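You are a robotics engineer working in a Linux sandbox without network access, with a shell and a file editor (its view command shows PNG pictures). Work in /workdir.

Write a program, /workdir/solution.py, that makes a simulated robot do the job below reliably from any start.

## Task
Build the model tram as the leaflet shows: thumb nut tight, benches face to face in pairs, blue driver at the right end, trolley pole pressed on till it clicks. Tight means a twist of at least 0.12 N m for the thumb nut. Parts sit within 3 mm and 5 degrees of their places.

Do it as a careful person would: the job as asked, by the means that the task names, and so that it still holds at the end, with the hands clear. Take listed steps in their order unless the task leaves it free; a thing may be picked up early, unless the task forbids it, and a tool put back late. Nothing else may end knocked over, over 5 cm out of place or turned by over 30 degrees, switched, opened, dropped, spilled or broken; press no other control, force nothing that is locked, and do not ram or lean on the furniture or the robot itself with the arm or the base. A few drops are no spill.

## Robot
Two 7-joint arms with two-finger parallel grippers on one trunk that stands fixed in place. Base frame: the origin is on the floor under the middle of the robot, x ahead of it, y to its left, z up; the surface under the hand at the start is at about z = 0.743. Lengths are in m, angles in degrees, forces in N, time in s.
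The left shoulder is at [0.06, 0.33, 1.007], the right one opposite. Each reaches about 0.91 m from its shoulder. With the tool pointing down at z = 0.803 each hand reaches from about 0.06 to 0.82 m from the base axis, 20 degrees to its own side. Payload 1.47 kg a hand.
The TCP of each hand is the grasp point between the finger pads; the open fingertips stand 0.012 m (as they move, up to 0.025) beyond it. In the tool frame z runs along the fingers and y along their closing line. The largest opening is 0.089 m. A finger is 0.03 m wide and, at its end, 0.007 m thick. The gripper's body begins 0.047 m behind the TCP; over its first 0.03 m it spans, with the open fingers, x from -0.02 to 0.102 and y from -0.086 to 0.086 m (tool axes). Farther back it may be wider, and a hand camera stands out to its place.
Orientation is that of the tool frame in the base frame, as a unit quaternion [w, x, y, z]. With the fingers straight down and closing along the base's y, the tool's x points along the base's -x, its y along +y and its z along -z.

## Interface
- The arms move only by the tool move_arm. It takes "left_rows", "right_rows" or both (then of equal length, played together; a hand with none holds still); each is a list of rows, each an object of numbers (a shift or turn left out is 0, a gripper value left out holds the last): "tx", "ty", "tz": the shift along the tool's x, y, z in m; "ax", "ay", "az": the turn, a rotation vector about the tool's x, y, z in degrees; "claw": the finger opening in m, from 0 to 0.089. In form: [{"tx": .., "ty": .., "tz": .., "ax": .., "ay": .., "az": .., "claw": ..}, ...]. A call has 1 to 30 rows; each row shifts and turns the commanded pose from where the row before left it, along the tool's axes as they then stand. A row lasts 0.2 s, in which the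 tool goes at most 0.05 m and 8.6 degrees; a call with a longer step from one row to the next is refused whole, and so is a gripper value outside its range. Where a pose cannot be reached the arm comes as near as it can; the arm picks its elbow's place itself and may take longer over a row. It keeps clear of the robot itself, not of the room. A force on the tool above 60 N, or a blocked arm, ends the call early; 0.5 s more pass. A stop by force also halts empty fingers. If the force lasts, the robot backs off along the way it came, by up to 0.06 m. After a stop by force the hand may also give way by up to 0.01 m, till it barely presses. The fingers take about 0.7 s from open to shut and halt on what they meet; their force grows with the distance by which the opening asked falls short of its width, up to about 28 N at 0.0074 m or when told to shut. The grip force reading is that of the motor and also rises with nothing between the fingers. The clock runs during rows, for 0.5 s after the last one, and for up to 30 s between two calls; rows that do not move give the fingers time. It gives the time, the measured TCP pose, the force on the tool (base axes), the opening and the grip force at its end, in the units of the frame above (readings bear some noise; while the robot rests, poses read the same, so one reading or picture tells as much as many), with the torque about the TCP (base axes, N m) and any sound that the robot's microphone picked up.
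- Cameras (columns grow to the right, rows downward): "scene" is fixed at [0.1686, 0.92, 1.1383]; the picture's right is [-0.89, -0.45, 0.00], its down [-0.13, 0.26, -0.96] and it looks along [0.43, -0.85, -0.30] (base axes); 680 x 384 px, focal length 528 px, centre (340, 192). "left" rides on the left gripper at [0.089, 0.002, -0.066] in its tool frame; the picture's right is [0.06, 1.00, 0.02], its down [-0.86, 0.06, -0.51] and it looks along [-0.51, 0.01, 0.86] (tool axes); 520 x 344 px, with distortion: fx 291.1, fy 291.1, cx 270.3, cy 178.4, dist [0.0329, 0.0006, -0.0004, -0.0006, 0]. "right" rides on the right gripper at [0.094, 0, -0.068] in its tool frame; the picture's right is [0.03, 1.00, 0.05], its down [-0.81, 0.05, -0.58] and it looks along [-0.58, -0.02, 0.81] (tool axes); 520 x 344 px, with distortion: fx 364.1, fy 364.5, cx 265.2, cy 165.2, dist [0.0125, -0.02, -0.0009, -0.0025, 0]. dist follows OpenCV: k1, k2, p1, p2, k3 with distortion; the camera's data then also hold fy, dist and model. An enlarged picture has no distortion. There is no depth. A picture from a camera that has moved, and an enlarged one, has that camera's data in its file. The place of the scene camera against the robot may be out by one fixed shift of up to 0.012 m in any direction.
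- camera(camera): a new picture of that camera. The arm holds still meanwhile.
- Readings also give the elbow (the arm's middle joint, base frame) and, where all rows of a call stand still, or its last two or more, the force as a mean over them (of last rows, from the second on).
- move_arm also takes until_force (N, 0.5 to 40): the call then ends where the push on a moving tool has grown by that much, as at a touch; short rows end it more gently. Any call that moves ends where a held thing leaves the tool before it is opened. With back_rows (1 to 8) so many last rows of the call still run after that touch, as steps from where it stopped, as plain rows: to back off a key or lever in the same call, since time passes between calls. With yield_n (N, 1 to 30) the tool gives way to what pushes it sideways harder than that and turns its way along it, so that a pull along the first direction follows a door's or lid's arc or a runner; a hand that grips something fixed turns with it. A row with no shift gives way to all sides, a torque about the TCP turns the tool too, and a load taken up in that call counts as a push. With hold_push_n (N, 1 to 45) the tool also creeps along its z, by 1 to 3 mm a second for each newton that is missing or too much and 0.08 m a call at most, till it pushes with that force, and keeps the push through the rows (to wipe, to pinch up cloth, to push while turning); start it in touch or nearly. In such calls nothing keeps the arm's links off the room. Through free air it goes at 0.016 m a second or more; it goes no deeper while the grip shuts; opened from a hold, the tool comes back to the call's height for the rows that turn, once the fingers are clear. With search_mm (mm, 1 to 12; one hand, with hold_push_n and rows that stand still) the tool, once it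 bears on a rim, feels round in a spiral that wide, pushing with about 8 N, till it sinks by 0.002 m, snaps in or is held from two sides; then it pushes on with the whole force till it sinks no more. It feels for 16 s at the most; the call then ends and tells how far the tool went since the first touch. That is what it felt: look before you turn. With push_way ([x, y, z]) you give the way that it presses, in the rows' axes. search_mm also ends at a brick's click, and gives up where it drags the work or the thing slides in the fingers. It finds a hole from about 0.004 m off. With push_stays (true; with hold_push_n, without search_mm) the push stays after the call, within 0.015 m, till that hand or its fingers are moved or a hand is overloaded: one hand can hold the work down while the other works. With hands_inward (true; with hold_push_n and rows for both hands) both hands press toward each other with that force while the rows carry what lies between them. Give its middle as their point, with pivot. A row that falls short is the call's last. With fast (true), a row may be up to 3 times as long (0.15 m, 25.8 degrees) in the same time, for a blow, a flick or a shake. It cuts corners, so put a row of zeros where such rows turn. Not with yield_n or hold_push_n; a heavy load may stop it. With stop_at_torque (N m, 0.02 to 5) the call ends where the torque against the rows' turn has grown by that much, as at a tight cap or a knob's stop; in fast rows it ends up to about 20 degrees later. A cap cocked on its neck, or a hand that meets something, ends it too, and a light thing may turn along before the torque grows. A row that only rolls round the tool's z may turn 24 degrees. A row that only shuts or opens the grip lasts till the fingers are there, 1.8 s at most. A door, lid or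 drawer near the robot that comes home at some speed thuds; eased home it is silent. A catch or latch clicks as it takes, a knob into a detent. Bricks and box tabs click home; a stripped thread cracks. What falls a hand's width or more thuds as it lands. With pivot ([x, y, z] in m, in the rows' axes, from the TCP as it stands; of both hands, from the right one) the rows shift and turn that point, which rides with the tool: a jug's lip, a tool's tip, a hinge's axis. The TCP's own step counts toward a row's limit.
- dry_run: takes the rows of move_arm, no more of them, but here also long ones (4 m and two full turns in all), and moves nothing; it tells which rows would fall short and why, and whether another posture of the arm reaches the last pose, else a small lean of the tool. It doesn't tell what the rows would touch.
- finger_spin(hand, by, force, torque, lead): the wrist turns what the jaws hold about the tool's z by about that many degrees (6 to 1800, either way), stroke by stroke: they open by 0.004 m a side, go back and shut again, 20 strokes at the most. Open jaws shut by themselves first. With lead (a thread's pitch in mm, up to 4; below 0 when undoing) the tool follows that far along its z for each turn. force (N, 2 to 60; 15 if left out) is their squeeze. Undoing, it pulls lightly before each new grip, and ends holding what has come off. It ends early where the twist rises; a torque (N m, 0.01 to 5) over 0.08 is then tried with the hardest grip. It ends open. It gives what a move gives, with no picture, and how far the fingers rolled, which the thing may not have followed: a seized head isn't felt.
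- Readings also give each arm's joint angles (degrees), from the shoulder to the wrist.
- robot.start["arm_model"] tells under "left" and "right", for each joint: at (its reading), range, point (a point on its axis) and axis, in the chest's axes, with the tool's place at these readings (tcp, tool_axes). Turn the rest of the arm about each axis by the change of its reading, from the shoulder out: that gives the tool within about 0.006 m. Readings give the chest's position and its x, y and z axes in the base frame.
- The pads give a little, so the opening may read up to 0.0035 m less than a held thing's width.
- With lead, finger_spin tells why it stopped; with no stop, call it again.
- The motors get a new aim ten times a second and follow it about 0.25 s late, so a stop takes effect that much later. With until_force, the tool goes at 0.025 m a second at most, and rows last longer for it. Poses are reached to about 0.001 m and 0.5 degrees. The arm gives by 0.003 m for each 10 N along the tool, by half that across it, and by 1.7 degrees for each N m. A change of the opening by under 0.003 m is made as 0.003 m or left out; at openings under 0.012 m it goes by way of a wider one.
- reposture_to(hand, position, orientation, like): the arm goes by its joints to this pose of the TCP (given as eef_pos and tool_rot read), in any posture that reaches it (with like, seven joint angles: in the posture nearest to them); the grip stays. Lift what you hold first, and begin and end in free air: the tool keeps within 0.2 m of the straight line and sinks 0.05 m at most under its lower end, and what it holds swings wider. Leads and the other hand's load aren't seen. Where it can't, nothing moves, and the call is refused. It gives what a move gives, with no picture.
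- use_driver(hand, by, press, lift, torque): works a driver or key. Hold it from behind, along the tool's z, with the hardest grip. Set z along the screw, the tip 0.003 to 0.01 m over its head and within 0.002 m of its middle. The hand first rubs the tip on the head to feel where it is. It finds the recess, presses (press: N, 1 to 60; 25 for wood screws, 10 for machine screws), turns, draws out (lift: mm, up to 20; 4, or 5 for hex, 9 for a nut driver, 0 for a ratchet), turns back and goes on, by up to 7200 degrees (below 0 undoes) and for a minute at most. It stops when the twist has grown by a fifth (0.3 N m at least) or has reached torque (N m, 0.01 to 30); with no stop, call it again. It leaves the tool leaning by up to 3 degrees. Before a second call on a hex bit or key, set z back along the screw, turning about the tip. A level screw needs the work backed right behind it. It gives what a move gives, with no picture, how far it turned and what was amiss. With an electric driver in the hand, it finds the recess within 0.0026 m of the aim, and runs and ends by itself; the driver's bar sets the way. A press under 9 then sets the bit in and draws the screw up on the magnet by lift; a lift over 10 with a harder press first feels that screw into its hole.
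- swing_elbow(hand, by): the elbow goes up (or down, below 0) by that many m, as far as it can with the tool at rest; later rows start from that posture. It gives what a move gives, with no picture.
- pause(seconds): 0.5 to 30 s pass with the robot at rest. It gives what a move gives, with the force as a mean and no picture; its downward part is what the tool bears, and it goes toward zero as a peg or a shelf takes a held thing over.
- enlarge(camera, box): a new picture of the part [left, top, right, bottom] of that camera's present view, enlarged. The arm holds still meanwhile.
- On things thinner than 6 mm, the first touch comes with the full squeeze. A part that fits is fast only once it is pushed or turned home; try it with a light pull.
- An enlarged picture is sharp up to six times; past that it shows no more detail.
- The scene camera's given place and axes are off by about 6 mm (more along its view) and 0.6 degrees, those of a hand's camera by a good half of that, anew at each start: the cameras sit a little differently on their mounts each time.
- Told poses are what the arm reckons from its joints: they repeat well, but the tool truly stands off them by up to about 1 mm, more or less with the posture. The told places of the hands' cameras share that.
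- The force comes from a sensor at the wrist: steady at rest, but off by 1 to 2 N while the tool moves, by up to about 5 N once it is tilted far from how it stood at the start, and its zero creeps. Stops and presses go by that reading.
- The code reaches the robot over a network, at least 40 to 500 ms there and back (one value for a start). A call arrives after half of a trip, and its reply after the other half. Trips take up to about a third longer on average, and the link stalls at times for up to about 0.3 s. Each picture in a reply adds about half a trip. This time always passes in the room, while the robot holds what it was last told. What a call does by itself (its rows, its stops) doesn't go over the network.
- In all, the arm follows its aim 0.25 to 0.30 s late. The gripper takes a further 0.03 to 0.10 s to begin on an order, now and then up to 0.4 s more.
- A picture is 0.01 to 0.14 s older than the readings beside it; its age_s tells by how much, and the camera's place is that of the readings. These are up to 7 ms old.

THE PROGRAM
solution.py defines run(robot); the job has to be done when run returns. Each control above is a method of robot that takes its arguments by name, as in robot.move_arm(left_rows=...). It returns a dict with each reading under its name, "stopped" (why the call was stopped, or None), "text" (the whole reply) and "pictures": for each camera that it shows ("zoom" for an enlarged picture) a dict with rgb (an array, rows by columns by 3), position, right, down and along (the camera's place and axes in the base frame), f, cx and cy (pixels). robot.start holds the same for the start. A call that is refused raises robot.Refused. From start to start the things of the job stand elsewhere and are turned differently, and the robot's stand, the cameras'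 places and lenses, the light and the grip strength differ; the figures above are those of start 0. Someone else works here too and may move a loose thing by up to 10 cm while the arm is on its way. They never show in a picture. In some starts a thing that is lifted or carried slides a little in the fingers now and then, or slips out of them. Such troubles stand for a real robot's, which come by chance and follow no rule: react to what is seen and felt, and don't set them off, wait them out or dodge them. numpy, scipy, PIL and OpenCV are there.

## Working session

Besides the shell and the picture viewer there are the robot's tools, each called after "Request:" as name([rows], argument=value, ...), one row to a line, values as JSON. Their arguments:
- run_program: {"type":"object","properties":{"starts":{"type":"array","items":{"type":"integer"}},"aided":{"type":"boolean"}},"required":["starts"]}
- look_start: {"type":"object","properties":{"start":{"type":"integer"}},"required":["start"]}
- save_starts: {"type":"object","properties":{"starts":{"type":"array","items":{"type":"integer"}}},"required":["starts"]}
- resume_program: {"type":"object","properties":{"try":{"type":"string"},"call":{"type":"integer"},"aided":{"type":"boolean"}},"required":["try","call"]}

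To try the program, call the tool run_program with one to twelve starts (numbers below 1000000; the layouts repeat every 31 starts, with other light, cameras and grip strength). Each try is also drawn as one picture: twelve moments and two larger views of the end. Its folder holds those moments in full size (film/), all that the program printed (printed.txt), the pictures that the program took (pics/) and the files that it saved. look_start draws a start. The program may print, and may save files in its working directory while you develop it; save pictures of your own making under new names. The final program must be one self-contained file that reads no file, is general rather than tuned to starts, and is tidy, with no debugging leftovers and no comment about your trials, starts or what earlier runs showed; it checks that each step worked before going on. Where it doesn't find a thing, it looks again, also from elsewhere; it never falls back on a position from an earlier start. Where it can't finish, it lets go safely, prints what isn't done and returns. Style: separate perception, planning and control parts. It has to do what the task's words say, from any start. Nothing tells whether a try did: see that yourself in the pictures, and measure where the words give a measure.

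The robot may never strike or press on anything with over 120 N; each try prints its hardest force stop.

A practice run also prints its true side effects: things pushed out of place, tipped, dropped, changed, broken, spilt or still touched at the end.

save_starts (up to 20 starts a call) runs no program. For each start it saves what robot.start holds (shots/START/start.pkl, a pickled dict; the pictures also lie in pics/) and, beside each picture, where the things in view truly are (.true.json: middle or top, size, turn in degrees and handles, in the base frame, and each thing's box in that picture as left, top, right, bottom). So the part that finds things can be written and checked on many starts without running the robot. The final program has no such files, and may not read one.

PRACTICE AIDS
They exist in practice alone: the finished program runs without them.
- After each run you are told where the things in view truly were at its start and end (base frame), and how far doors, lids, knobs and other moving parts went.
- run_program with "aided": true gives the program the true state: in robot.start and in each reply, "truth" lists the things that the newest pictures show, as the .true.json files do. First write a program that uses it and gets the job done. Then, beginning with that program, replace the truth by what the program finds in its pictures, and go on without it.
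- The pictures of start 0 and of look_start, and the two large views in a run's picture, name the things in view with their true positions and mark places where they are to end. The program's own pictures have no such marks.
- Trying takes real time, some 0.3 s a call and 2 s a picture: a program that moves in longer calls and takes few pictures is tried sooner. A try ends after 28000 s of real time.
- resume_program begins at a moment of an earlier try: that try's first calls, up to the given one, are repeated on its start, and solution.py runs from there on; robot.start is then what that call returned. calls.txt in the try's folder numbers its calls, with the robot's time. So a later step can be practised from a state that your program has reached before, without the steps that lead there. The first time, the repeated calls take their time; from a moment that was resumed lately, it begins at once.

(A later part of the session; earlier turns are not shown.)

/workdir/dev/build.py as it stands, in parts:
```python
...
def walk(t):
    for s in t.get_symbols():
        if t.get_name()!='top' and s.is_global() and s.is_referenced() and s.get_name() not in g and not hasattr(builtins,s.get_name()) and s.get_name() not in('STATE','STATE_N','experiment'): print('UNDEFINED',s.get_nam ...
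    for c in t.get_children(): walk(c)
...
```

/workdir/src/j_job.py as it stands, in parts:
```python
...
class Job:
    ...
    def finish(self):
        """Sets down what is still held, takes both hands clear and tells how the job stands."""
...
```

```bash
cd /workdir && python3 - <<'EOF'
import ast,glob,os
for p in sorted(glob.glob('src/*.py')):
    new=ast.parse(open(p).read()); old=ast.parse(open('/tmp/src_064/'+os.path.basename(p)).read())
    def fs(t):
        out={}
        for n in ast.walk(t):
            if isinstance(n,ast.ClassDef):
                for m in n.body:
                    if isinstance(m,ast.FunctionDef): out[n.name+'.'+m.name]=m
        for m in t.body:
            if isinstance(m,ast.FunctionDef): out[m.name]=m
        return out
    def strip(f):
        b=f.body[1:] if ast.get_docstring(f) else f.body
        return [ast.dump(x) for x in b]
    a,b=fs(old),fs(new)
    assert a.keys()==b.keys()
    top=lambda t:[ast.dump(x) for x in t.body if not isinstance(x,(ast.FunctionDef,ast.ClassDef))]
    assert top(old)==top(new),p
    for k in a:
        if strip(a[k])!=strip(b[k]):
            names=lambda f:[n.id for n in ast.walk(f) if isinstance(n,ast.Name)]+[x.arg for x in ast.walk(f) if isinstance(x,ast.arg)]
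            st=lambda f:[n.id for n in ast.walk(f) if isinstance(n,ast.Name) and isinstance(n.ctx,ast.Store)]
            import collections
            added=collections.Counter(st(b[k]))-collections.Counter(st(a[k]))
            print(p,k,{n:('CLASH' if n in names(a[k]) else 'ok') for n in added})
EOF
python3 dev/build.py && wc -l solution.py && python3 -c "import ast;ast.parse(open('solution.py').read())" && head -40 solution.py && cat src/j_job.py
```

```text
src/e_reach.py within_reach {'outward': 'ok'}
src/f_plan.py Planner.__init__ {}
src/f_plan.py Planner._can_slide {}
src/f_plan.py Planner._is_open {'barred': 'ok'}
src/f_plan.py moving_grips {'cost': 'ok'}
src/f_plan.py next_moves {'surroundings': 'ok'}
src/f_plan.py holding_down {}
src/f_plan.py in_the_way {'margins': 'ok'}
src/f_plan.py model_moves {}
src/i_hands.py Hands._screw_down {'way': 'ok'}
3295 lines
3295 solution.py
"""Builds the model tram of the leaflet with two arms and their hand cameras.

Lengths are in mm and angles in degrees; poses are 4 x 4 matrices in the base frame.
The parts: geometry, the kit's shapes, perception, planning, control, and the job itself.
"""
import contextlib
import functools
import heapq
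import itertools
import re
from dataclasses import dataclass, replace

import cv2
import numpy as np
from numpy.linalg import inv
from scipy.ndimage import grey_closing, maximum_filter1d
from scipy.optimize import least_squares
from scipy.spatial import ConvexHull
from scipy.spatial.transform import Rotation


# ======================================================================================
# Geometry
# ======================================================================================

X, Y, Z = np.eye(3)


def shift(x=0.0, y=0.0, z=0.0):
    pose = np.eye(4)
    pose[:3, 3] = x, y, z
    return pose


def turn(rotvec):
    pose = np.eye(4)
    pose[:3, :3] = cv2.Rodrigues(np.radians(np.asarray(rotvec, float)))[0]
    return pose




# ======================================================================================
# The job
# ======================================================================================

class Job:
    """Takes the leaflet's steps in their order, trying each again after a setback."""
    ROUGH_TABLE_LEVEL = 743.0

    def __init__(self, robot):
        self.robot, self.world = robot, World(Table(self.ROUGH_TABLE_LEVEL))
        self.rig = Rig(robot, self.world)
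        self.eyes = Eyes(self.rig, self.world)
        self.hands = Hands(self.rig, self.eyes, self.world)
        self.failed, self.is_pole_fixed = [], False

    def build(self):
        self.persist(self.look_around)
        self.persist(self.set_up_plinth)
        self.assemble()

    def assemble(self):
        for seat in SEATS:
            if seat.kind == 'roof':
                self.world.doubt_model()
            self.persist(functools.partial(self.advance, seat))
        self.persist(functools.partial(self.hands.press_on, SEATS[-1]), 5)
        self.is_pole_fixed = True
        self.world.doubt_model()
        self.persist(functools.partial(self.advance, SEATS[-1]))

    def persist(self, step, tries=40):
        """Repeats a step till it tells that it is done, clearing up after each setback."""
        self.failed, pending, dead_ends = [], [], 0
        for _ in range(tries):
            try:
                if pending:
                    self.recover(pending)
                    pending = []
                if step():
                    return
            except (Setback, self.robot.Refused) as setback:
                print('Setback:', setback)
                pending.append(setback)
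                dead_ends += isinstance(setback, Stuck)
            if dead_ends > 2:
                break
        raise GiveUp('a step keeps failing')

    def recover(self, setbacks):
        """Frees the hands, and looks at what may have changed."""
        first, world = setbacks[0], self.world
        lost = [(setback.kind, setback.point) for setback in setbacks if isinstance(setback, Lost)]
        unsure = [self.hands.put_away(self.rig.use(arm.side), len(setbacks) > 2)
                  for arm in self.rig.arms.values() if arm.load]
        if len(setbacks) > 2 or isinstance(first, Changed):
            return
        if isinstance(first, Stuck):
            unsure += world.distrust(world.of_kind(first.kind))
        elif not lost:
            unsure += world.distrust([plan.body for plan, _ in self.failed[-1:] if plan.body in world.loose])
        if world.model:
            if any(norm((point - world.model['plinth'].middle)[:2]) < 220 for _, point in lost):
                world.doubt_model()
            self.eyes.find_model()
        for kind, point in lost + [(body.kind, body.middle) for body in unsure]:
            self.eyes.search(kind, point)

    def look_around(self):
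        self.eyes.get_bearings()
        self.eyes.survey()
        return True

    def find(self, kind):
        """The loose parts of a kind."""
        if not self.world.of_kind(kind):
            self.eyes.search_everywhere(kind)
        for rack in self.world.of_kind('rack'):
            self.eyes.examine(rack)
        if not self.world.of_kind(kind):
            raise Stuck(f'no {kind} can be found', kind)
        for body in self.world.of_kind(kind):
            self.eyes.examine(body)
        return self.world.of_kind(kind)

    def set_up_plinth(self):
        """One move toward having the plinth where both arms can build on it."""
        world, plinth = self.world, self.find('plinth')[0]
        if self.carry_out(plinth_moves(world, plinth)):
            return False
        world.loose.remove(plinth)
        world.model['plinth'], world.reserved = plinth, [plinth_area(plinth.pose)]
        return True

    def inspect(self):
        for part in self.eyes.inspect_model():
            self.eyes.search(part.kind, part.middle)
        return True

    def advance(self, last):
        """One move toward having all parts up to some seat built in; tells whether there was nothing left to do."""
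        self.inspect()
        seat = next((seat for seat in SEATS[:SEATS.index(last) + 1] if seat.name not in self.world.model), None)
        if seat:
            self.work_on(seat)
        return seat is None

    def work_on(self, seat):
        world = self.world
        for body in self.find(seat.kind):
            alikes = (body.at(body.pose @ likeness) for likeness in likenesses(seat.kind))
            if seat.kind not in LOOSE_HEIGHTS and any(sits_at(alike, world.place_of(seat)) for alike in alikes):
                world.loose.remove(body)
                return world.fill(seat)
        if self.is_pole_fixed and seat.kind != 'box':
            raise GiveUp(f'the {seat.name} is out of place, and the trolley pole does not come off again')
        for other in () if self.is_pole_fixed else obstructing(world, seat):
            world.loosen(other)
        if not self.carry_out(next_moves(world, seat), seat):
            raise Stuck(f'there is no way to get at the {seat.kind}', seat.kind)

    def failures(self, plan):
        return sum(old.side == plan.side and norm(gap(tool, plan.tool)) < 12 for old, tool in self.failed)

    def carry_out(self, plans, seat=None):
        """Follows the first plan whose grip has not failed twice, after a look at its part; tells if there is one."""
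        plan = next((plan for plan in plans if self.failures(plan) < 2), None)
        if plan and plan.body.examined:
            self.move(plan, seat)
        elif plan:
            self.eyes.examine(plan.body)
        return plan is not None

    def move(self, plan, seat):
        self.failed.append((plan, plan.tool))
        if plan.manner in ('pushing', 'dragging'):
            self.hands.slide(plan)
            self.eyes.search(plan.body.kind, plan.body.at(plan.goal).middle)
        elif plan.manner == 'drawing':
            self.hands.draw_model(plan)
        elif plan.manner == 'rough':
            self.eyes.search(plan.body.kind, self.hands.put_away(self.hands.take(plan)).middle)
        else:
            self.carry(plan, seat)
            self.failed.pop()

    def carry(self, plan, seat):
        arm = self.hands.take(plan)
        if plan.onward:
            arm, plan = self.hands.hand_over(arm, plan), plan.onward
        if plan.goal is None:
            self.hands.build_in(arm, seat, plan)
        else:
            self.hands.set_down(arm, plan)

    def finish(self):
        """Sets down what is still held, takes both hands clear and tells how the job stands."""
        for arm in sorted(self.rig.arms.values(), key=lambda arm: not arm.load):
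            for attempt in range(4):
                with contextlib.suppress(Setback, self.robot.Refused):
                    if arm.load:
                        self.hands.put_away(arm, attempt > 1)
                    self.rig.park(arm)
        for arm in self.rig.arms.values():
            with contextlib.suppress(Setback, self.robot.Refused):
                self.rig.reach(arm, arm.home)
        missing = [seat.name for seat in SEATS if seat.name not in self.world.model]
        if not self.is_pole_fixed:
            missing.append('pressing the trolley pole on')
        print('Not done: ' + ', '.join(missing) if missing else 'The tram is built.')


def run(robot):
    job = Job(robot)
    try:
        job.build()
    except GiveUp as reason:
        print('Giving up:', reason)
    job.finish()
```

```bash
cd /workdir && python3 - <<'EOF'
p='src/j_job.py'; s=open(p).read()
a="""    except GiveUp as reason:
        print('Giving up:', reason)
    job.finish()"""
b="""    except Exception as reason:  # whatever ends the build, the hands still have to let go and come clear
        print('Giving up:', repr(reason))
    job.finish()"""
assert a in s
open(p,'w').write(s.replace(a,b))
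EOF
grep -n "class .*Exception\|class .*Setback" src/*.py; python3 dev/build.py && rm -rf /tmp/src_065 && cp -r src /tmp/src_065 && tail -12 solution.py && grep -n "open(\|import os\|pickle\|truth" solution.py
```

```text
src/g_control.py:7:class Setback(Exception):
src/g_control.py:11:class Changed(Setback):
src/g_control.py:15:class Lost(Setback):
src/g_control.py:23:class Stuck(Setback):
src/g_control.py:31:class GiveUp(Exception):
3295 lines
        if not self.is_pole_fixed:
            missing.append('pressing the trolley pole on')
        print('Not done: ' + ', '.join(missing) if missing else 'The tram is built.')


def run(robot):
    job = Job(robot)
    try:
        job.build()
    except Exception as reason:  # whatever ends the build, the hands still have to let go and come clear
        print('Giving up:', repr(reason))
    job.finish()
1908:        return itertools.islice((plan for plan in by_cost(plans) if self._is_open(plan.goal)), 3)
1917:    def _is_open(self, pose):
```

```bash
cd /workdir && ls -d */ && ls runs 2>/dev/null | tail -3; wc -l solution.py; python3 -c "import solution; print('ok')"
```

```text
dev/
pics/
runs/
shots/
src/
start0/
064_start186
064_start187
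064_start188
3295 solution.py
ok
```

Request:
run_program(starts=[189,190,191,192,193,194,195,196,197,198,199,200], aided=false)

```text
start 189: the program ran to its end; ended at 1622 s after 949 calls; force stops 0; side effects: none; picture: runs/065_start189/film.png
truly, at the start (base frame, m): cobbled plinth middle [0.716, 0.035, 0.764], turned -84.0 degrees; wheelset middle [0.706, 0.231, 0.743], turned 75.0 degrees; wheelset middle [0.602, -0.322, 0.743], turned 116.0 degrees; tram truck middle [0.411, 0.339, 0.745], turned -54.0 degrees; tram floor middle [0.488, 0.104, 0.736], turned 93.0 degrees; tram bench middle [0.397, -0.141, 0.746], turned 9.0 degrees; tram bench middle [0.399, -0.036, 0.746], turned -87.0 degrees; tram bench middle [0.547, -0.381, 0.746], turned 82.0 degrees; tram bench middle [0.44, -0.288, 0.746], turned 68.0 degrees; driver figure middle [0.447, -0.168, 0.751], turned -50.0 degrees; passenger figure middle [0.535, -0.045, 0.751], turned -173.0 degrees; tram side middle [0.519, 0.35, 0.764], turned -70.0 degrees; tram side middle [0.56, 0.365, 0.764], turned 110.0 degrees; tram cab middle [0.499, -0.253, 0.76], turned -141.0 degrees; tram cab middle [0.431, -0.234, 0.76], turned -120.0 degrees; tram roof middle [0.675, 0.401, 0.747], turned 84.0 degrees
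truly, at the end (base frame, m): cobbled plinth middle [0.602, 0.098, 0.764], turned -86.0 degrees; wheelset middle [0.599, 0.13, 0.76], turned -85.0 degrees; tram truck middle [0.602, 0.098, 0.769], turned 95.0 degrees; tram floor middle [0.602, 0.097, 0.78], turned -85.0 degrees; tram bench middle [0.597, 0.151, 0.793], turned -85.0 degrees; tram bench middle [0.6, 0.121, 0.793], turned 95.0 degrees; tram bench middle [0.603, 0.074, 0.793], turned -85.0 degrees; tram bench middle [0.606, 0.044, 0.793], turned 95.0 degrees; driver figure middle [0.609, 0.024, 0.798], turned -129.0 degrees; passenger figure middle [0.596, 0.171, 0.798], turned 29.0 degrees; tram side middle [0.581, 0.096, 0.807], turned -85.0 degrees; tram side middle [0.623, 0.099, 0.807], turned 95.0 degrees; tram cab middle [0.61, 0.003, 0.807], turned -85.0 degrees; tram cab middle [0.594, 0.192, 0.807], turned 95.0 degrees; tram roof middle [0.602, 0.098, 0.844], turned -85.0 degrees; destination box middle [0.61, 0.004, 0.845], turned 95.0 degrees
The tram is built.

start 190: the program ran to its end; ended at 1860 s after 1033 calls; force stops 0; side effects: none; picture: runs/065_start190/film.png
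truly, at the start (base frame, m): cobbled plinth middle [0.609, -0.002, 0.772], turned 78.0 degrees; wheelset middle [0.758, 0.323, 0.751], turned 158.0 degrees; wheelset middle [0.481, -0.238, 0.751], turned 98.0 degrees; tram truck middle [0.428, 0.285, 0.753], turned -99.0 degrees; tram floor middle [0.41, 0.018, 0.744], turned -90.0 degrees; tram bench middle [0.371, -0.391, 0.754], turned -167.0 degrees; tram bench middle [0.486, -0.074, 0.754], turned -1.0 degrees; tram bench middle [0.614, -0.362, 0.754], turned -112.0 degrees; tram bench middle [0.478, -0.412, 0.754], turned 168.0 degrees; driver figure middle [0.436, -0.196, 0.76], turned 121.0 degrees; passenger figure middle [0.554, 0.479, 0.76], turned 165.0 degrees; tram side middle [0.531, 0.309, 0.772], turned -97.0 degrees; tram side middle [0.575, 0.304, 0.772], turned 83.0 degrees; tram cab middle [0.524, -0.315, 0.768], turned 173.0 degrees; tram cab middle [0.681, -0.192, 0.768], turned 55.0 degrees; tram roof middle [0.666, 0.43, 0.755], turned -69.0 degrees
truly, at the end (base frame, m): cobbled plinth middle [0.663, 0.023, 0.772], turned 78.0 degrees; wheelset middle [0.671, 0.054, 0.768], turned -102.0 degrees; tram truck middle [0.663, 0.023, 0.777], turned -101.0 degrees; tram floor middle [0.663, 0.023, 0.788], turned 79.0 degrees; tram bench middle [0.674, 0.075, 0.801], turned -101.0 degrees; tram bench middle [0.668, 0.046, 0.801], turned 79.0 degrees; tram bench middle [0.659, 0.0, 0.801], turned -101.0 degrees; tram bench middle [0.652, -0.03, 0.801], turned 79.0 degrees; driver figure middle [0.678, 0.095, 0.806], turned -149.0 degrees; passenger figure middle [0.649, -0.05, 0.806], turned 69.0 degrees; tram side middle [0.684, 0.019, 0.815], turned 79.0 degrees; tram side middle [0.642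, 0.027, 0.815], turned -102.0 degrees; tram cab middle [0.682, 0.116, 0.815], turned 79.0 degrees; tram cab middle [0.645, -0.071, 0.815], turned -101.0 degrees; tram roof middle [0.664, 0.022, 0.852], turned -101.0 degrees; destination box middle [0.682, 0.114, 0.853], turned 79.0 degrees
Setback: the model is not where it was
The tram is built.

start 191: the program ran to its end; ended at 1726 s after 1086 calls; force stops 0; side effects: none; picture: runs/065_start191/film.png
truly, at the start (base frame, m): cobbled plinth middle [0.622, 0.175, 0.766], turned 16.0 degrees; wheelset middle [0.563, -0.242, 0.745], turned -34.0 degrees; wheelset middle [0.368, 0.369, 0.745], turned 51.0 degrees; tram truck middle [0.614, 0.35, 0.747], turned 143.0 degrees; tram floor middle [0.435, 0.317, 0.738], turned -102.0 degrees; tram bench middle [0.505, 0.049, 0.748], turned 38.0 degrees; tram bench middle [0.469, -0.072, 0.748], turned -99.0 degrees; tram bench middle [0.406, -0.106, 0.748], turned 158.0 degrees; tram bench middle [0.8, -0.073, 0.748], turned -26.0 degrees; driver figure middle [0.487, -0.124, 0.753], turned 92.0 degrees; passenger figure middle [0.681, -0.25, 0.753], turned 93.0 degrees; tram side middle [0.556, 0.51, 0.766], turned -97.0 degrees; tram side middle [0.599, 0.504, 0.766], turned 83.0 degrees; tram cab middle [0.616, -0.031, 0.762], turned 88.0 degrees; tram cab middle [0.46, -0.264, 0.762], turned 111.0 degrees; tram roof middle [0.583, 0.663, 0.749], turned 6.0 degrees
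truly, at the end (base frame, m): cobbled plinth middle [0.524, 0.058, 0.766], turned 75.0 degrees; wheelset middle [0.534, 0.088, 0.762], turned 75.0 degrees; tram truck middle [0.524, 0.057, 0.771], turned -105.0 degrees; tram floor middle [0.525, 0.057, 0.782], turned -105.0 degrees; tram bench middle [0.51, 0.006, 0.795], turned 75.0 degrees; tram bench middle [0.519, 0.034, 0.795], turned -105.0 degrees; tram bench middle [0.53, 0.08, 0.795], turned 75.0 degrees; tram bench middle [0.538, 0.11, 0.795], turned -105.0 degrees; passenger figure middle [0.505, -0.014, 0.8], turned -15.0 degrees; tram side middle [0.545, 0.052, 0.809], turned 75.0 degrees; tram side middle [0.504, 0.063, 0.809], turned -105.0 degrees; tram cab middle [0.501, -0.035, 0.809], turned -105.0 degrees; tram cab middle [0.549, 0.149, 0.809], turned 75.0 degrees; tram roof middle [0.525, 0.057, 0.846], turned 75.0 degrees; destination box middle [0.549, 0.147, 0.847], turned -105.0 degrees; destination box middle [0.501, -0.035, 0.847], turned -106.0 degrees
The tram is built.

start 192: the program ran to its end; ended at 1488 s after 938 calls; force stops 0; side effects: none; picture: runs/065_start192/film.png
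truly, at the start (base frame, m): cobbled plinth middle [0.671, 0.017, 0.779], turned 129.0 degrees; wheelset middle [0.553, -0.327, 0.758], turned 141.0 degrees; wheelset middle [0.466, -0.238, 0.758], turned -96.0 degrees; tram truck middle [0.486, 0.225, 0.76], turned -45.0 degrees; tram floor middle [0.453, 0.041, 0.751], turned -96.0 degrees; tram bench middle [0.551, -0.418, 0.761], turned 98.0 degrees; tram bench middle [0.613, 0.443, 0.761], turned 123.0 degrees; tram bench middle [0.521, -0.279, 0.761], turned -100.0 degrees; tram bench middle [0.441, -0.186, 0.761], turned -87.0 degrees; driver figure middle [0.686, -0.25, 0.766], turned -170.0 degrees; passenger figure middle [0.403, -0.264, 0.766], turned 9.0 degrees; tram side middle [0.599, 0.271, 0.779], turned -89.0 degrees; tram side middle [0.643, 0.272, 0.779], turned 91.0 degrees; tram cab middle [0.562, -0.208, 0.775], turned -32.0 degrees; tram cab middle [0.5, -0.368, 0.775], turned -26.0 degrees; tram roof middle [0.734, 0.31, 0.762], turned -91.0 degrees
truly, at the end (base frame, m): cobbled plinth middle [0.578, -0.023, 0.779], turned 83.0 degrees; tram truck middle [0.578, -0.023, 0.784], turned 83.0 degrees; tram floor middle [0.578, -0.023, 0.795], turned -97.0 degrees; tram bench middle [0.572, -0.076, 0.808], turned 83.0 degrees; tram bench middle [0.575, -0.047, 0.808], turned -97.0 degrees; tram bench middle [0.581, 0.0, 0.808], turned 84.0 degrees; tram bench middle [0.584, 0.03, 0.808], turned -97.0 degrees; driver figure middle [0.587, 0.05, 0.813], turned -88.0 degrees; passenger figure middle [0.57, -0.096, 0.813], turned -117.0 degrees; tram side middle [0.599, -0.025, 0.822], turned 84.0 degrees; tram side middle [0.557, -0.02, 0.822], turned -97.0 degrees; tram cab middle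 [0.589, 0.071, 0.822], turned 83.0 degrees; tram cab middle [0.567, -0.118, 0.822], turned -97.0 degrees; tram roof middle [0.579, -0.024, 0.859], turned -97.0 degrees; destination box middle [0.589, 0.07, 0.86], turned 84.0 degrees; destination box middle [0.568, -0.118, 0.86], turned 84.0 degrees
The tram is built.

start 193: the program ran to its end; ended at 1918 s after 1118 calls; force stops 0; side effects: none; picture: runs/065_start193/film.png
truly, at the start (base frame, m): cobbled plinth middle [0.623, -0.021, 0.78], turned -79.0 degrees; wheelset middle [0.61, -0.36, 0.759], turned 125.0 degrees; wheelset middle [0.425, -0.472, 0.759], turned -81.0 degrees; tram truck middle [0.483, 0.136, 0.761], turned -18.0 degrees; tram floor middle [0.462, -0.069, 0.752], turned 80.0 degrees; tram bench middle [0.442, 0.234, 0.763], turned 89.0 degrees; tram bench middle [0.601, -0.266, 0.763], turned -142.0 degrees; tram bench middle [0.48, -0.342, 0.763], turned 11.0 degrees; tram bench middle [0.445, 0.514, 0.763], turned -92.0 degrees; driver figure middle [0.663, -0.269, 0.768], turned -105.0 degrees; passenger figure middle [0.539, -0.187, 0.768], turned -116.0 degrees; tram side middle [0.52, 0.32, 0.78], turned -72.0 degrees; tram side middle [0.562, 0.334, 0.78], turned 108.0 degrees; tram cab middle [0.439, -0.375, 0.776], turned -61.0 degrees; tram cab middle [0.571, -0.525, 0.776], turned -117.0 degrees; tram roof middle [0.772, 0.347, 0.764], turned 81.0 degrees
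truly, at the end (base frame, m): cobbled plinth middle [0.623, -0.021, 0.78], turned -80.0 degrees; tram truck middle [0.624, -0.021, 0.785], turned -80.0 degrees; tram floor middle [0.624, -0.021, 0.796], turned -80.0 degrees; tram bench middle [0.62, 0.003, 0.81], turned 99.0 degrees; tram bench middle [0.615, 0.032, 0.81], turned -80.0 degrees; tram bench middle [0.633, -0.074, 0.81], turned 99.0 degrees; tram bench middle [0.628, -0.045, 0.81], turned -80.0 degrees; driver figure middle [0.637, -0.095, 0.815], turned -179.0 degrees; passenger figure middle [0.611, 0.052, 0.815], turned 151.0 degrees; tram side middle [0.603, -0.024, 0.823], turned -80.0 degrees; tram side middle [0.645, -0.018, 0.823], turned 100.0 degrees; tram cab middle [0.608, 0.073, 0.823], turned 100.0 degrees; tram cab middle [0.64, -0.115, 0.823], turned -80.0 degrees; tram roof middle [0.624, -0.021, 0.861], turned -80.0 degrees; destination box middle [0.609, 0.072, 0.862], turned 100.0 degrees; destination box middle [0.64, -0.113, 0.862], turned 99.0 degrees
Setback: the floor slipped out of the fingers
Setback: the floor does not sit right in the fingers
Setback: the floor slipped out of the fingers
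The tram is built.

start 194: the program ran to its end; ended at 1989 s after 1193 calls; force stops 0; side effects: none; picture: runs/065_start194/film.png
truly, at the start (base frame, m): cobbled plinth middle [0.59, -0.205, 0.763], turned 158.0 degrees; wheelset middle [0.396, 0.449, 0.742], turned -43.0 degrees; wheelset middle [0.597, -0.314, 0.742], turned -90.0 degrees; tram truck middle [0.731, 0.101, 0.744], turned 148.0 degrees; tram floor middle [0.389, -0.026, 0.735], turned 87.0 degrees; tram bench middle [0.392, -0.346, 0.745], turned 85.0 degrees; tram bench middle [0.347, -0.272, 0.745], turned -10.0 degrees; tram bench middle [0.566, 0.406, 0.745], turned 13.0 degrees; tram bench middle [0.321, -0.437, 0.745], turned -2.0 degrees; driver figure middle [0.389, -0.235, 0.751], turned -39.0 degrees; passenger figure middle [0.494, -0.303, 0.751], turned 163.0 degrees; tram side middle [0.509, 0.247, 0.763], turned -86.0 degrees; tram side middle [0.553, 0.249, 0.763], turned 94.0 degrees; tram cab middle [0.694, -0.044, 0.759], turned 103.0 degrees; tram cab middle [0.427, -0.485, 0.759], turned -60.0 degrees; tram roof middle [0.73, 0.246, 0.746], turned -27.0 degrees
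truly, at the end (base frame, m): cobbled plinth middle [0.559, -0.039, 0.763], turned 81.0 degrees; tram truck middle [0.56, -0.04, 0.768], turned -99.0 degrees; tram floor middle [0.56, -0.04, 0.779], turned -99.0 degrees; tram bench middle [0.552, -0.093, 0.792], turned 81.0 degrees; tram bench middle [0.564, -0.016, 0.792], turned 81.0 degrees; tram bench middle [0.556, -0.064, 0.792], turned -99.0 degrees; tram bench middle [0.568, 0.014, 0.792], turned -99.0 degrees; passenger figure middle [0.548, -0.112, 0.797], turned 41.0 degrees; tram side middle [0.539, -0.037, 0.806], turned -99.0 degrees; tram side middle [0.581, -0.043, 0.806], turned 81.0 degrees; tram cab middle [0.546, -0.134, 0.806], turned -99.0 degrees; tram cab middle [0.575, 0.055, 0.806], turned 81.0 degrees; tram roof middle [0.561, -0.04, 0.843], turned 81.0 degrees; destination box middle [0.575, 0.053, 0.844], turned -99.0 degrees; destination box middle [0.546, -0.133, 0.844], turned 81.0 degrees; trolley pole middle [0.557, -0.066, 0.876], turned 81.0 degrees
Setback: the wheelset is not where it was
Setback: the floor does not sit right in the fingers
Setback: the side lies a little differently
The tram is built.

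start 195: the program ran to its end; ended at 1936 s after 1121 calls; force stops 0; side effects: none; picture: runs/065_start195/film.png
truly, at the start (base frame, m): cobbled plinth middle [0.675, 0.028, 0.774], turned -67.0 degrees; wheelset middle [0.626, 0.481, 0.753], turned 134.0 degrees; wheelset middle [0.698, -0.14, 0.753], turned 84.0 degrees; tram truck middle [0.473, 0.267, 0.755], turned 110.0 degrees; tram floor middle [0.477, 0.033, 0.746], turned -96.0 degrees; tram bench middle [0.516, -0.109, 0.757], turned -1.0 degrees; tram bench middle [0.547, 0.053, 0.757], turned 84.0 degrees; tram bench middle [0.817, 0.109, 0.757], turned 151.0 degrees; tram bench middle [0.598, -0.323, 0.757], turned -51.0 degrees; driver figure middle [0.501, -0.264, 0.762], turned 16.0 degrees; passenger figure middle [0.616, -0.232, 0.762], turned -21.0 degrees; tram side middle [0.56, 0.347, 0.774], turned -96.0 degrees; tram side middle [0.603, 0.342, 0.774], turned 84.0 degrees; tram cab middle [0.84, -0.212, 0.77], turned 178.0 degrees; tram cab middle [0.572, -0.093, 0.77], turned 137.0 degrees; tram roof middle [0.784, 0.46, 0.758], turned 146.0 degrees
truly, at the end (base frame, m): cobbled plinth middle [0.676, 0.097, 0.774], turned -96.0 degrees; wheelset middle [0.679, 0.129, 0.77], turned -96.0 degrees; wheelset middle [0.675, 0.065, 0.77], turned -96.0 degrees; tram truck middle [0.676, 0.097, 0.779], turned -96.0 degrees; tram floor middle [0.676, 0.097, 0.79], turned 84.0 degrees; tram bench middle [0.679, 0.12, 0.804], turned 83.0 degrees; tram bench middle [0.682, 0.15, 0.804], turned -96.0 degrees; tram bench middle [0.67, 0.043, 0.804], turned 84.0 degrees; passenger figure middle [0.685, 0.17, 0.809], turned -141.0 degrees; tram side middle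 [0.655, 0.099, 0.817], turned -96.0 degrees; tram side middle [0.697, 0.094, 0.817], turned 84.0 degrees; tram cab middle [0.687, 0.191, 0.817], turned 84.0 degrees; tram cab middle [0.666, 0.002, 0.817], turned -97.0 degrees; tram roof middle [0.677, 0.098, 0.855], turned 84.0 degrees; destination box middle [0.688, 0.191, 0.856], turned 83.0 degrees; destination box middle [0.666, 0.004, 0.856], turned 84.0 degrees
Setback: the model is not where it was
The tram is built.

start 196: the program ran to its end; ended at 1552 s after 969 calls; force stops 0; side effects: none; picture: runs/065_start196/film.png
truly, at the start (base frame, m): cobbled plinth middle [0.666, 0.202, 0.762], turned 152.0 degrees; wheelset middle [0.401, 0.547, 0.741], turned -131.0 degrees; wheelset middle [0.449, 0.426, 0.741], turned -53.0 degrees; tram truck middle [0.525, 0.414, 0.743], turned 92.0 degrees; tram floor middle [0.462, 0.149, 0.734], turned -90.0 degrees; tram bench middle [0.557, -0.045, 0.745], turned -112.0 degrees; tram bench middle [0.583, -0.218, 0.745], turned 21.0 degrees; tram bench middle [0.498, -0.099, 0.745], turned 50.0 degrees; tram bench middle [0.689, -0.068, 0.745], turned -143.0 degrees; driver figure middle [0.537, -0.189, 0.75], turned 57.0 degrees; passenger figure middle [0.474, -0.166, 0.75], turned -28.0 degrees; tram side middle [0.586, 0.482, 0.762], turned -83.0 degrees; tram side middle [0.63, 0.488, 0.762], turned 97.0 degrees; tram cab middle [0.634, -0.171, 0.758], turned 127.0 degrees; tram cab middle [0.664, -0.013, 0.758], turned 75.0 degrees; tram roof middle [0.717, 0.478, 0.746], turned 93.0 degrees
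truly, at the end (base frame, m): cobbled plinth middle [0.608, 0.179, 0.762], turned 92.0 degrees; wheelset middle [0.608, 0.211, 0.758], turned -88.0 degrees; wheelset middle [0.611, 0.147, 0.758], turned -87.0 degrees; tram truck middle [0.608, 0.179, 0.767], turned 93.0 degrees; tram floor middle [0.608, 0.179, 0.778], turned -88.0 degrees; tram bench middle [0.609, 0.156, 0.792], turned -88.0 degrees; tram bench middle [0.607, 0.203, 0.792], turned 93.0 degrees; tram bench middle [0.61, 0.126, 0.792], turned 92.0 degrees; tram bench middle [0.606, 0.233, 0.792], turned -88.0 degrees; driver figure middle [0.605, 0.252, 0.797], turned 84.0 degrees; passenger figure middle [0.611, 0.106, 0.797], turned -102.0 degrees; tram side middle [0.629, 0.18, 0.805], turned 92.0 degrees; tram side middle [0.586, 0.178, 0.805], turned -88.0 degrees; tram cab middle [0.612, 0.084, 0.805], turned -88.0 degrees; tram cab middle [0.604, 0.274, 0.805], turned 92.0 degrees; tram roof middle [0.607, 0.179, 0.843], turned 92.0 degrees
The tram is built.

start 197: the program ran to its end; ended at 1705 s after 1007 calls; force stops 0; side effects: none; picture: runs/065_start197/film.png
truly, at the start (base frame, m): cobbled plinth middle [0.661, -0.146, 0.768], turned 98.0 degrees; wheelset middle [0.365, -0.242, 0.747], turned -113.0 degrees; wheelset middle [0.521, -0.374, 0.747], turned 23.0 degrees; tram truck middle [0.53, -0.07, 0.749], turned 114.0 degrees; tram floor middle [0.435, -0.044, 0.74], turned -94.0 degrees; tram bench middle [0.595, 0.1, 0.75], turned 85.0 degrees; tram bench middle [0.835, -0.314, 0.75], turned -3.0 degrees; tram bench middle [0.514, 0.399, 0.75], turned 129.0 degrees; tram bench middle [0.433, -0.268, 0.75], turned -36.0 degrees; driver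 figure middle [0.499, -0.528, 0.756], turned -61.0 degrees; passenger figure middle [0.421, -0.196, 0.756], turned 29.0 degrees; tram side middle [0.525, 0.206, 0.768], turned -94.0 degrees; tram side middle [0.569, 0.203, 0.768], turned 86.0 degrees; tram cab middle [0.532, -0.435, 0.764], turned 134.0 degrees; tram cab middle [0.484, -0.287, 0.764], turned -47.0 degrees; tram roof middle [0.679, 0.12, 0.751], turned -102.0 degrees
truly, at the end (base frame, m): cobbled plinth middle [0.541, -0.082, 0.768], turned 82.0 degrees; tram truck middle [0.541, -0.082, 0.773], turned 83.0 degrees; tram floor middle [0.541, -0.082, 0.784], turned 83.0 degrees; tram bench middle [0.534, -0.136, 0.797], turned 83.0 degrees; tram bench middle [0.548, -0.029, 0.797], turned -97.0 degrees; tram bench middle [0.544, -0.059, 0.797], turned 83.0 degrees; tram bench middle [0.538, -0.106, 0.797], turned -97.0 degrees; driver figure middle [0.551, -0.01, 0.803], turned 23.0 degrees; passenger figure middle [0.531, -0.155, 0.803], turned -68.0 degrees; tram side middle [0.562, -0.085, 0.811], turned 83.0 degrees; tram side middle [0.52, -0.08, 0.811], turned -97.0 degrees; tram cab middle [0.528, -0.177, 0.811], turned -97.0 degrees; tram cab middle [0.553, 0.012, 0.811], turned 83.0 degrees; tram roof middle [0.54, -0.082, 0.848], turned 83.0 degrees; destination box middle [0.552, 0.012, 0.849], turned -97.0 degrees; destination box middle [0.528, -0.175, 0.849], turned -98.0 degrees
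Setback: the nut lies a little differently
The tram is built.

start 198: the program ran to its end; ended at 6377 s after 4013 calls; force stops 2, the hardest at 60 N; side effects: none; picture: runs/065_start198/film.png
truly, at the start (base frame, m): cobbled plinth middle [0.686, 0.079, 0.769], turned 46.0 degrees; wheelset middle [0.65, 0.568, 0.748], turned -168.0 degrees; wheelset middle [0.533, -0.181, 0.748], turned -125.0 degrees; tram truck middle [0.635, 0.294, 0.75], turned 6.0 degrees; tram floor middle [0.493, 0.127, 0.741], turned -93.0 degrees; tram bench middle [0.48, -0.243, 0.751], turned -39.0 degrees; tram bench middle [0.571, -0.157, 0.751], turned -58.0 degrees; tram bench middle [0.624, -0.405, 0.751], turned 17.0 degrees; tram bench middle [0.6, -0.114, 0.751], turned 142.0 degrees; driver figure middle [0.565, -0.336, 0.757], turned 21.0 degrees; passenger figure middle [0.538, -0.415, 0.757], turned -22.0 degrees; tram side middle [0.571, 0.433, 0.769], turned -93.0 degrees; tram side middle [0.615, 0.431, 0.769], turned 87.0 degrees; tram cab middle [0.512, -0.109, 0.765], turned -85.0 degrees; tram cab middle [0.518, -0.307, 0.765], turned 1.0 degrees; tram roof middle [0.798, 0.39, 0.752], turned 2.0 degrees
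truly, at the end (base frame, m): cobbled plinth middle [0.617, 0.077, 0.769], turned 75.0 degrees; wheelset middle [0.61, 0.046, 0.765], turned -105.0 degrees; wheelset middle [0.627, 0.108, 0.765], turned 76.0 degrees; tram truck middle [0.618, 0.077, 0.774], turned 76.0 degrees; tram floor middle [0.618, 0.077, 0.785], turned -103.0 degrees; tram bench middle [0.623, 0.1, 0.798], turned 77.0 degrees; tram bench middle [0.612, 0.054, 0.798], turned -103.0 degrees; tram bench middle [0.63, 0.129, 0.798], turned -103.0 degrees; tram bench middle [0.606, 0.025, 0.798], turned 77.0 degrees; driver figure middle [0.635, 0.148, 0.804], turned -47.0 degrees; passenger figure middle [0.6, 0.005, 0.804], turned -144.0 degrees; tram side middle [0.596, 0.077, 0.814], turned -104.0 degrees; tram side middle [0.638, 0.072, 0.812], turned 76.0 degrees; tram cab middle [0.64, 0.169, 0.812], turned 77.0 degrees; tram cab middle [0.595, -0.016, 0.812], turned -103.0 degrees; tram roof middle [0.74, 0.342, 0.752], turned -150.0 degrees
Setback: the side lies a little differently
Setback: the roof does not go in
Setback: the roof does not go in
Setback: the roof does not go in
Setback: the roof does not go in
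Setback: the roof does not go in
Setback: the roof does not go in
Setback: the roof does not go in
Setback: the roof does not go in
Setback: the roof does not go in
Setback: the roof does not go in
Setback: the roof does not go in
Setback: the roof does not go in
Setback: the roof does not sit in its place
Setback: the model cannot be found
Setback: the roof does not go in
Setback: the roof does not go in
Setback: the roof does not go in
Setback: the fingers met something on their way to the roof
Setback: the roof does not go in
Setback: the roof does not go in
Setback: the roof does not go in
Setback: the roof does not go in
Setback: the roof does not go in
Setback: the roof does not go in
Setback: the roof does not go in
Giving up: GiveUp('a step keeps failing')
Not done: roof, right destination box, left destination box, trolley pole, pressing the trolley pole on

start 199: the program ran to its end; ended at 1747 s after 1002 calls; force stops 0; side effects: none; picture: runs/065_start199/film.png
truly, at the start (base frame, m): cobbled plinth middle [0.598, -0.014, 0.766], turned -25.0 degrees; wheelset middle [0.505, -0.311, 0.745], turned 159.0 degrees; wheelset middle [0.534, 0.503, 0.745], turned -13.0 degrees; tram truck middle [0.406, 0.209, 0.747], turned -121.0 degrees; tram floor middle [0.378, 0.011, 0.738], turned -86.0 degrees; tram bench middle [0.38, -0.194, 0.748], turned -175.0 degrees; tram bench middle [0.386, -0.272, 0.748], turned -24.0 degrees; tram bench middle [0.518, 0.384, 0.748], turned -106.0 degrees; tram bench middle [0.491, -0.439, 0.748], turned -101.0 degrees; driver figure middle [0.538, -0.159, 0.754], turned -49.0 degrees; passenger figure middle [0.399, -0.393, 0.754], turned 158.0 degrees; tram side middle [0.497, 0.245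, 0.766], turned -97.0 degrees; tram side middle [0.54, 0.24, 0.766], turned 83.0 degrees; tram cab middle [0.533, -0.233, 0.762], turned 174.0 degrees; tram cab middle [0.679, -0.213, 0.762], turned 150.0 degrees; tram roof middle [0.67, 0.223, 0.749], turned 55.0 degrees
truly, at the end (base frame, m): cobbled plinth middle [0.583, -0.041, 0.766], turned -101.0 degrees; wheelset middle [0.578, -0.072, 0.762], turned 79.0 degrees; tram truck middle [0.584, -0.04, 0.771], turned 79.0 degrees; tram floor middle [0.583, -0.04, 0.782], turned -101.0 degrees; tram bench middle [0.579, -0.063, 0.795], turned -101.0 degrees; tram bench middle [0.573, -0.093, 0.795], turned 79.0 degrees; tram bench middle [0.594, 0.012, 0.795], turned -101.0 degrees; tram bench middle [0.588, -0.017, 0.795], turned 79.0 degrees; driver figure middle [0.569, -0.112, 0.801], turned -173.0 degrees; passenger figure middle [0.598, 0.032, 0.801], turned -145.0 degrees; tram side middle [0.604, -0.044, 0.809], turned 79.0 degrees; tram side middle [0.563, -0.036, 0.809], turned -101.0 degrees; tram cab middle [0.602, 0.053, 0.809], turned 79.0 degrees; tram cab middle [0.565, -0.134, 0.809], turned -101.0 degrees; tram roof middle [0.584, -0.041, 0.846], turned -101.0 degrees; destination box middle [0.566, -0.133, 0.847], turned -101.0 degrees
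Setback: the bench is not where it was
The tram is built.

start 200: the program ran to its end; ended at 1541 s after 947 calls; force stops 0; side effects: none; picture: runs/065_start200/film.png
truly, at the start (base frame, m): cobbled plinth middle [0.531, 0.093, 0.774], turned 88.0 degrees; wheelset middle [0.41, 0.218, 0.753], turned -79.0 degrees; wheelset middle [0.342, 0.412, 0.753], turned -174.0 degrees; tram truck middle [0.38, 0.302, 0.755], turned -146.0 degrees; tram floor middle [0.42, 0.061, 0.746], turned 89.0 degrees; tram bench middle [0.5, -0.227, 0.756], turned 110.0 degrees; tram bench middle [0.713, 0.054, 0.756], turned 179.0 degrees; tram bench middle [0.463, -0.303, 0.756], turned -162.0 degrees; tram bench middle [0.418, -0.315, 0.756], turned 54.0 degrees; driver figure middle [0.497, -0.154, 0.761], turned -89.0 degrees; passenger figure middle [0.469, -0.086, 0.761], turned 36.0 degrees; tram side middle [0.473, 0.369, 0.774], turned -88.0 degrees; tram side middle [0.517, 0.37, 0.774], turned 92.0 degrees; tram cab middle [0.782, -0.221, 0.77], turned -149.0 degrees; tram cab middle [0.738, -0.08, 0.77], turned 31.0 degrees; tram roof middle [0.79, 0.441, 0.757], turned -131.0 degrees
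truly, at the end (base frame, m): cobbled plinth middle [0.53, 0.093, 0.774], turned 88.0 degrees; wheelset middle [0.529, 0.06, 0.77], turned -91.0 degrees; wheelset middle [0.529, 0.124, 0.77], turned -91.0 degrees; tram truck middle [0.53, 0.092, 0.779], turned -91.0 degrees; tram floor middle [0.53, 0.092, 0.79], turned -91.0 degrees; tram bench middle [0.529, 0.069, 0.803], turned -91.0 degrees; tram bench middle [0.531, 0.146, 0.803], turned -91.0 degrees; tram bench middle [0.529, 0.039, 0.803], turned 89.0 degrees; tram bench middle [0.531, 0.116, 0.803], turned 89.0 degrees; driver figure middle [0.531, 0.166, 0.808], turned -10.0 degrees; passenger figure middle [0.529, 0.019, 0.808], turned -46.0 degrees; tram side middle [0.551, 0.092, 0.817], turned 89.0 degrees; tram side middle [0.509, 0.092, 0.817], turned -91.0 degrees; tram cab middle [0.529, -0.003, 0.817], turned -91.0 degrees; tram cab middle [0.532, 0.188, 0.817], turned 89.0 degrees; tram roof middle [0.53, 0.093, 0.854], turned -91.0 degrees
The tram is built.
```

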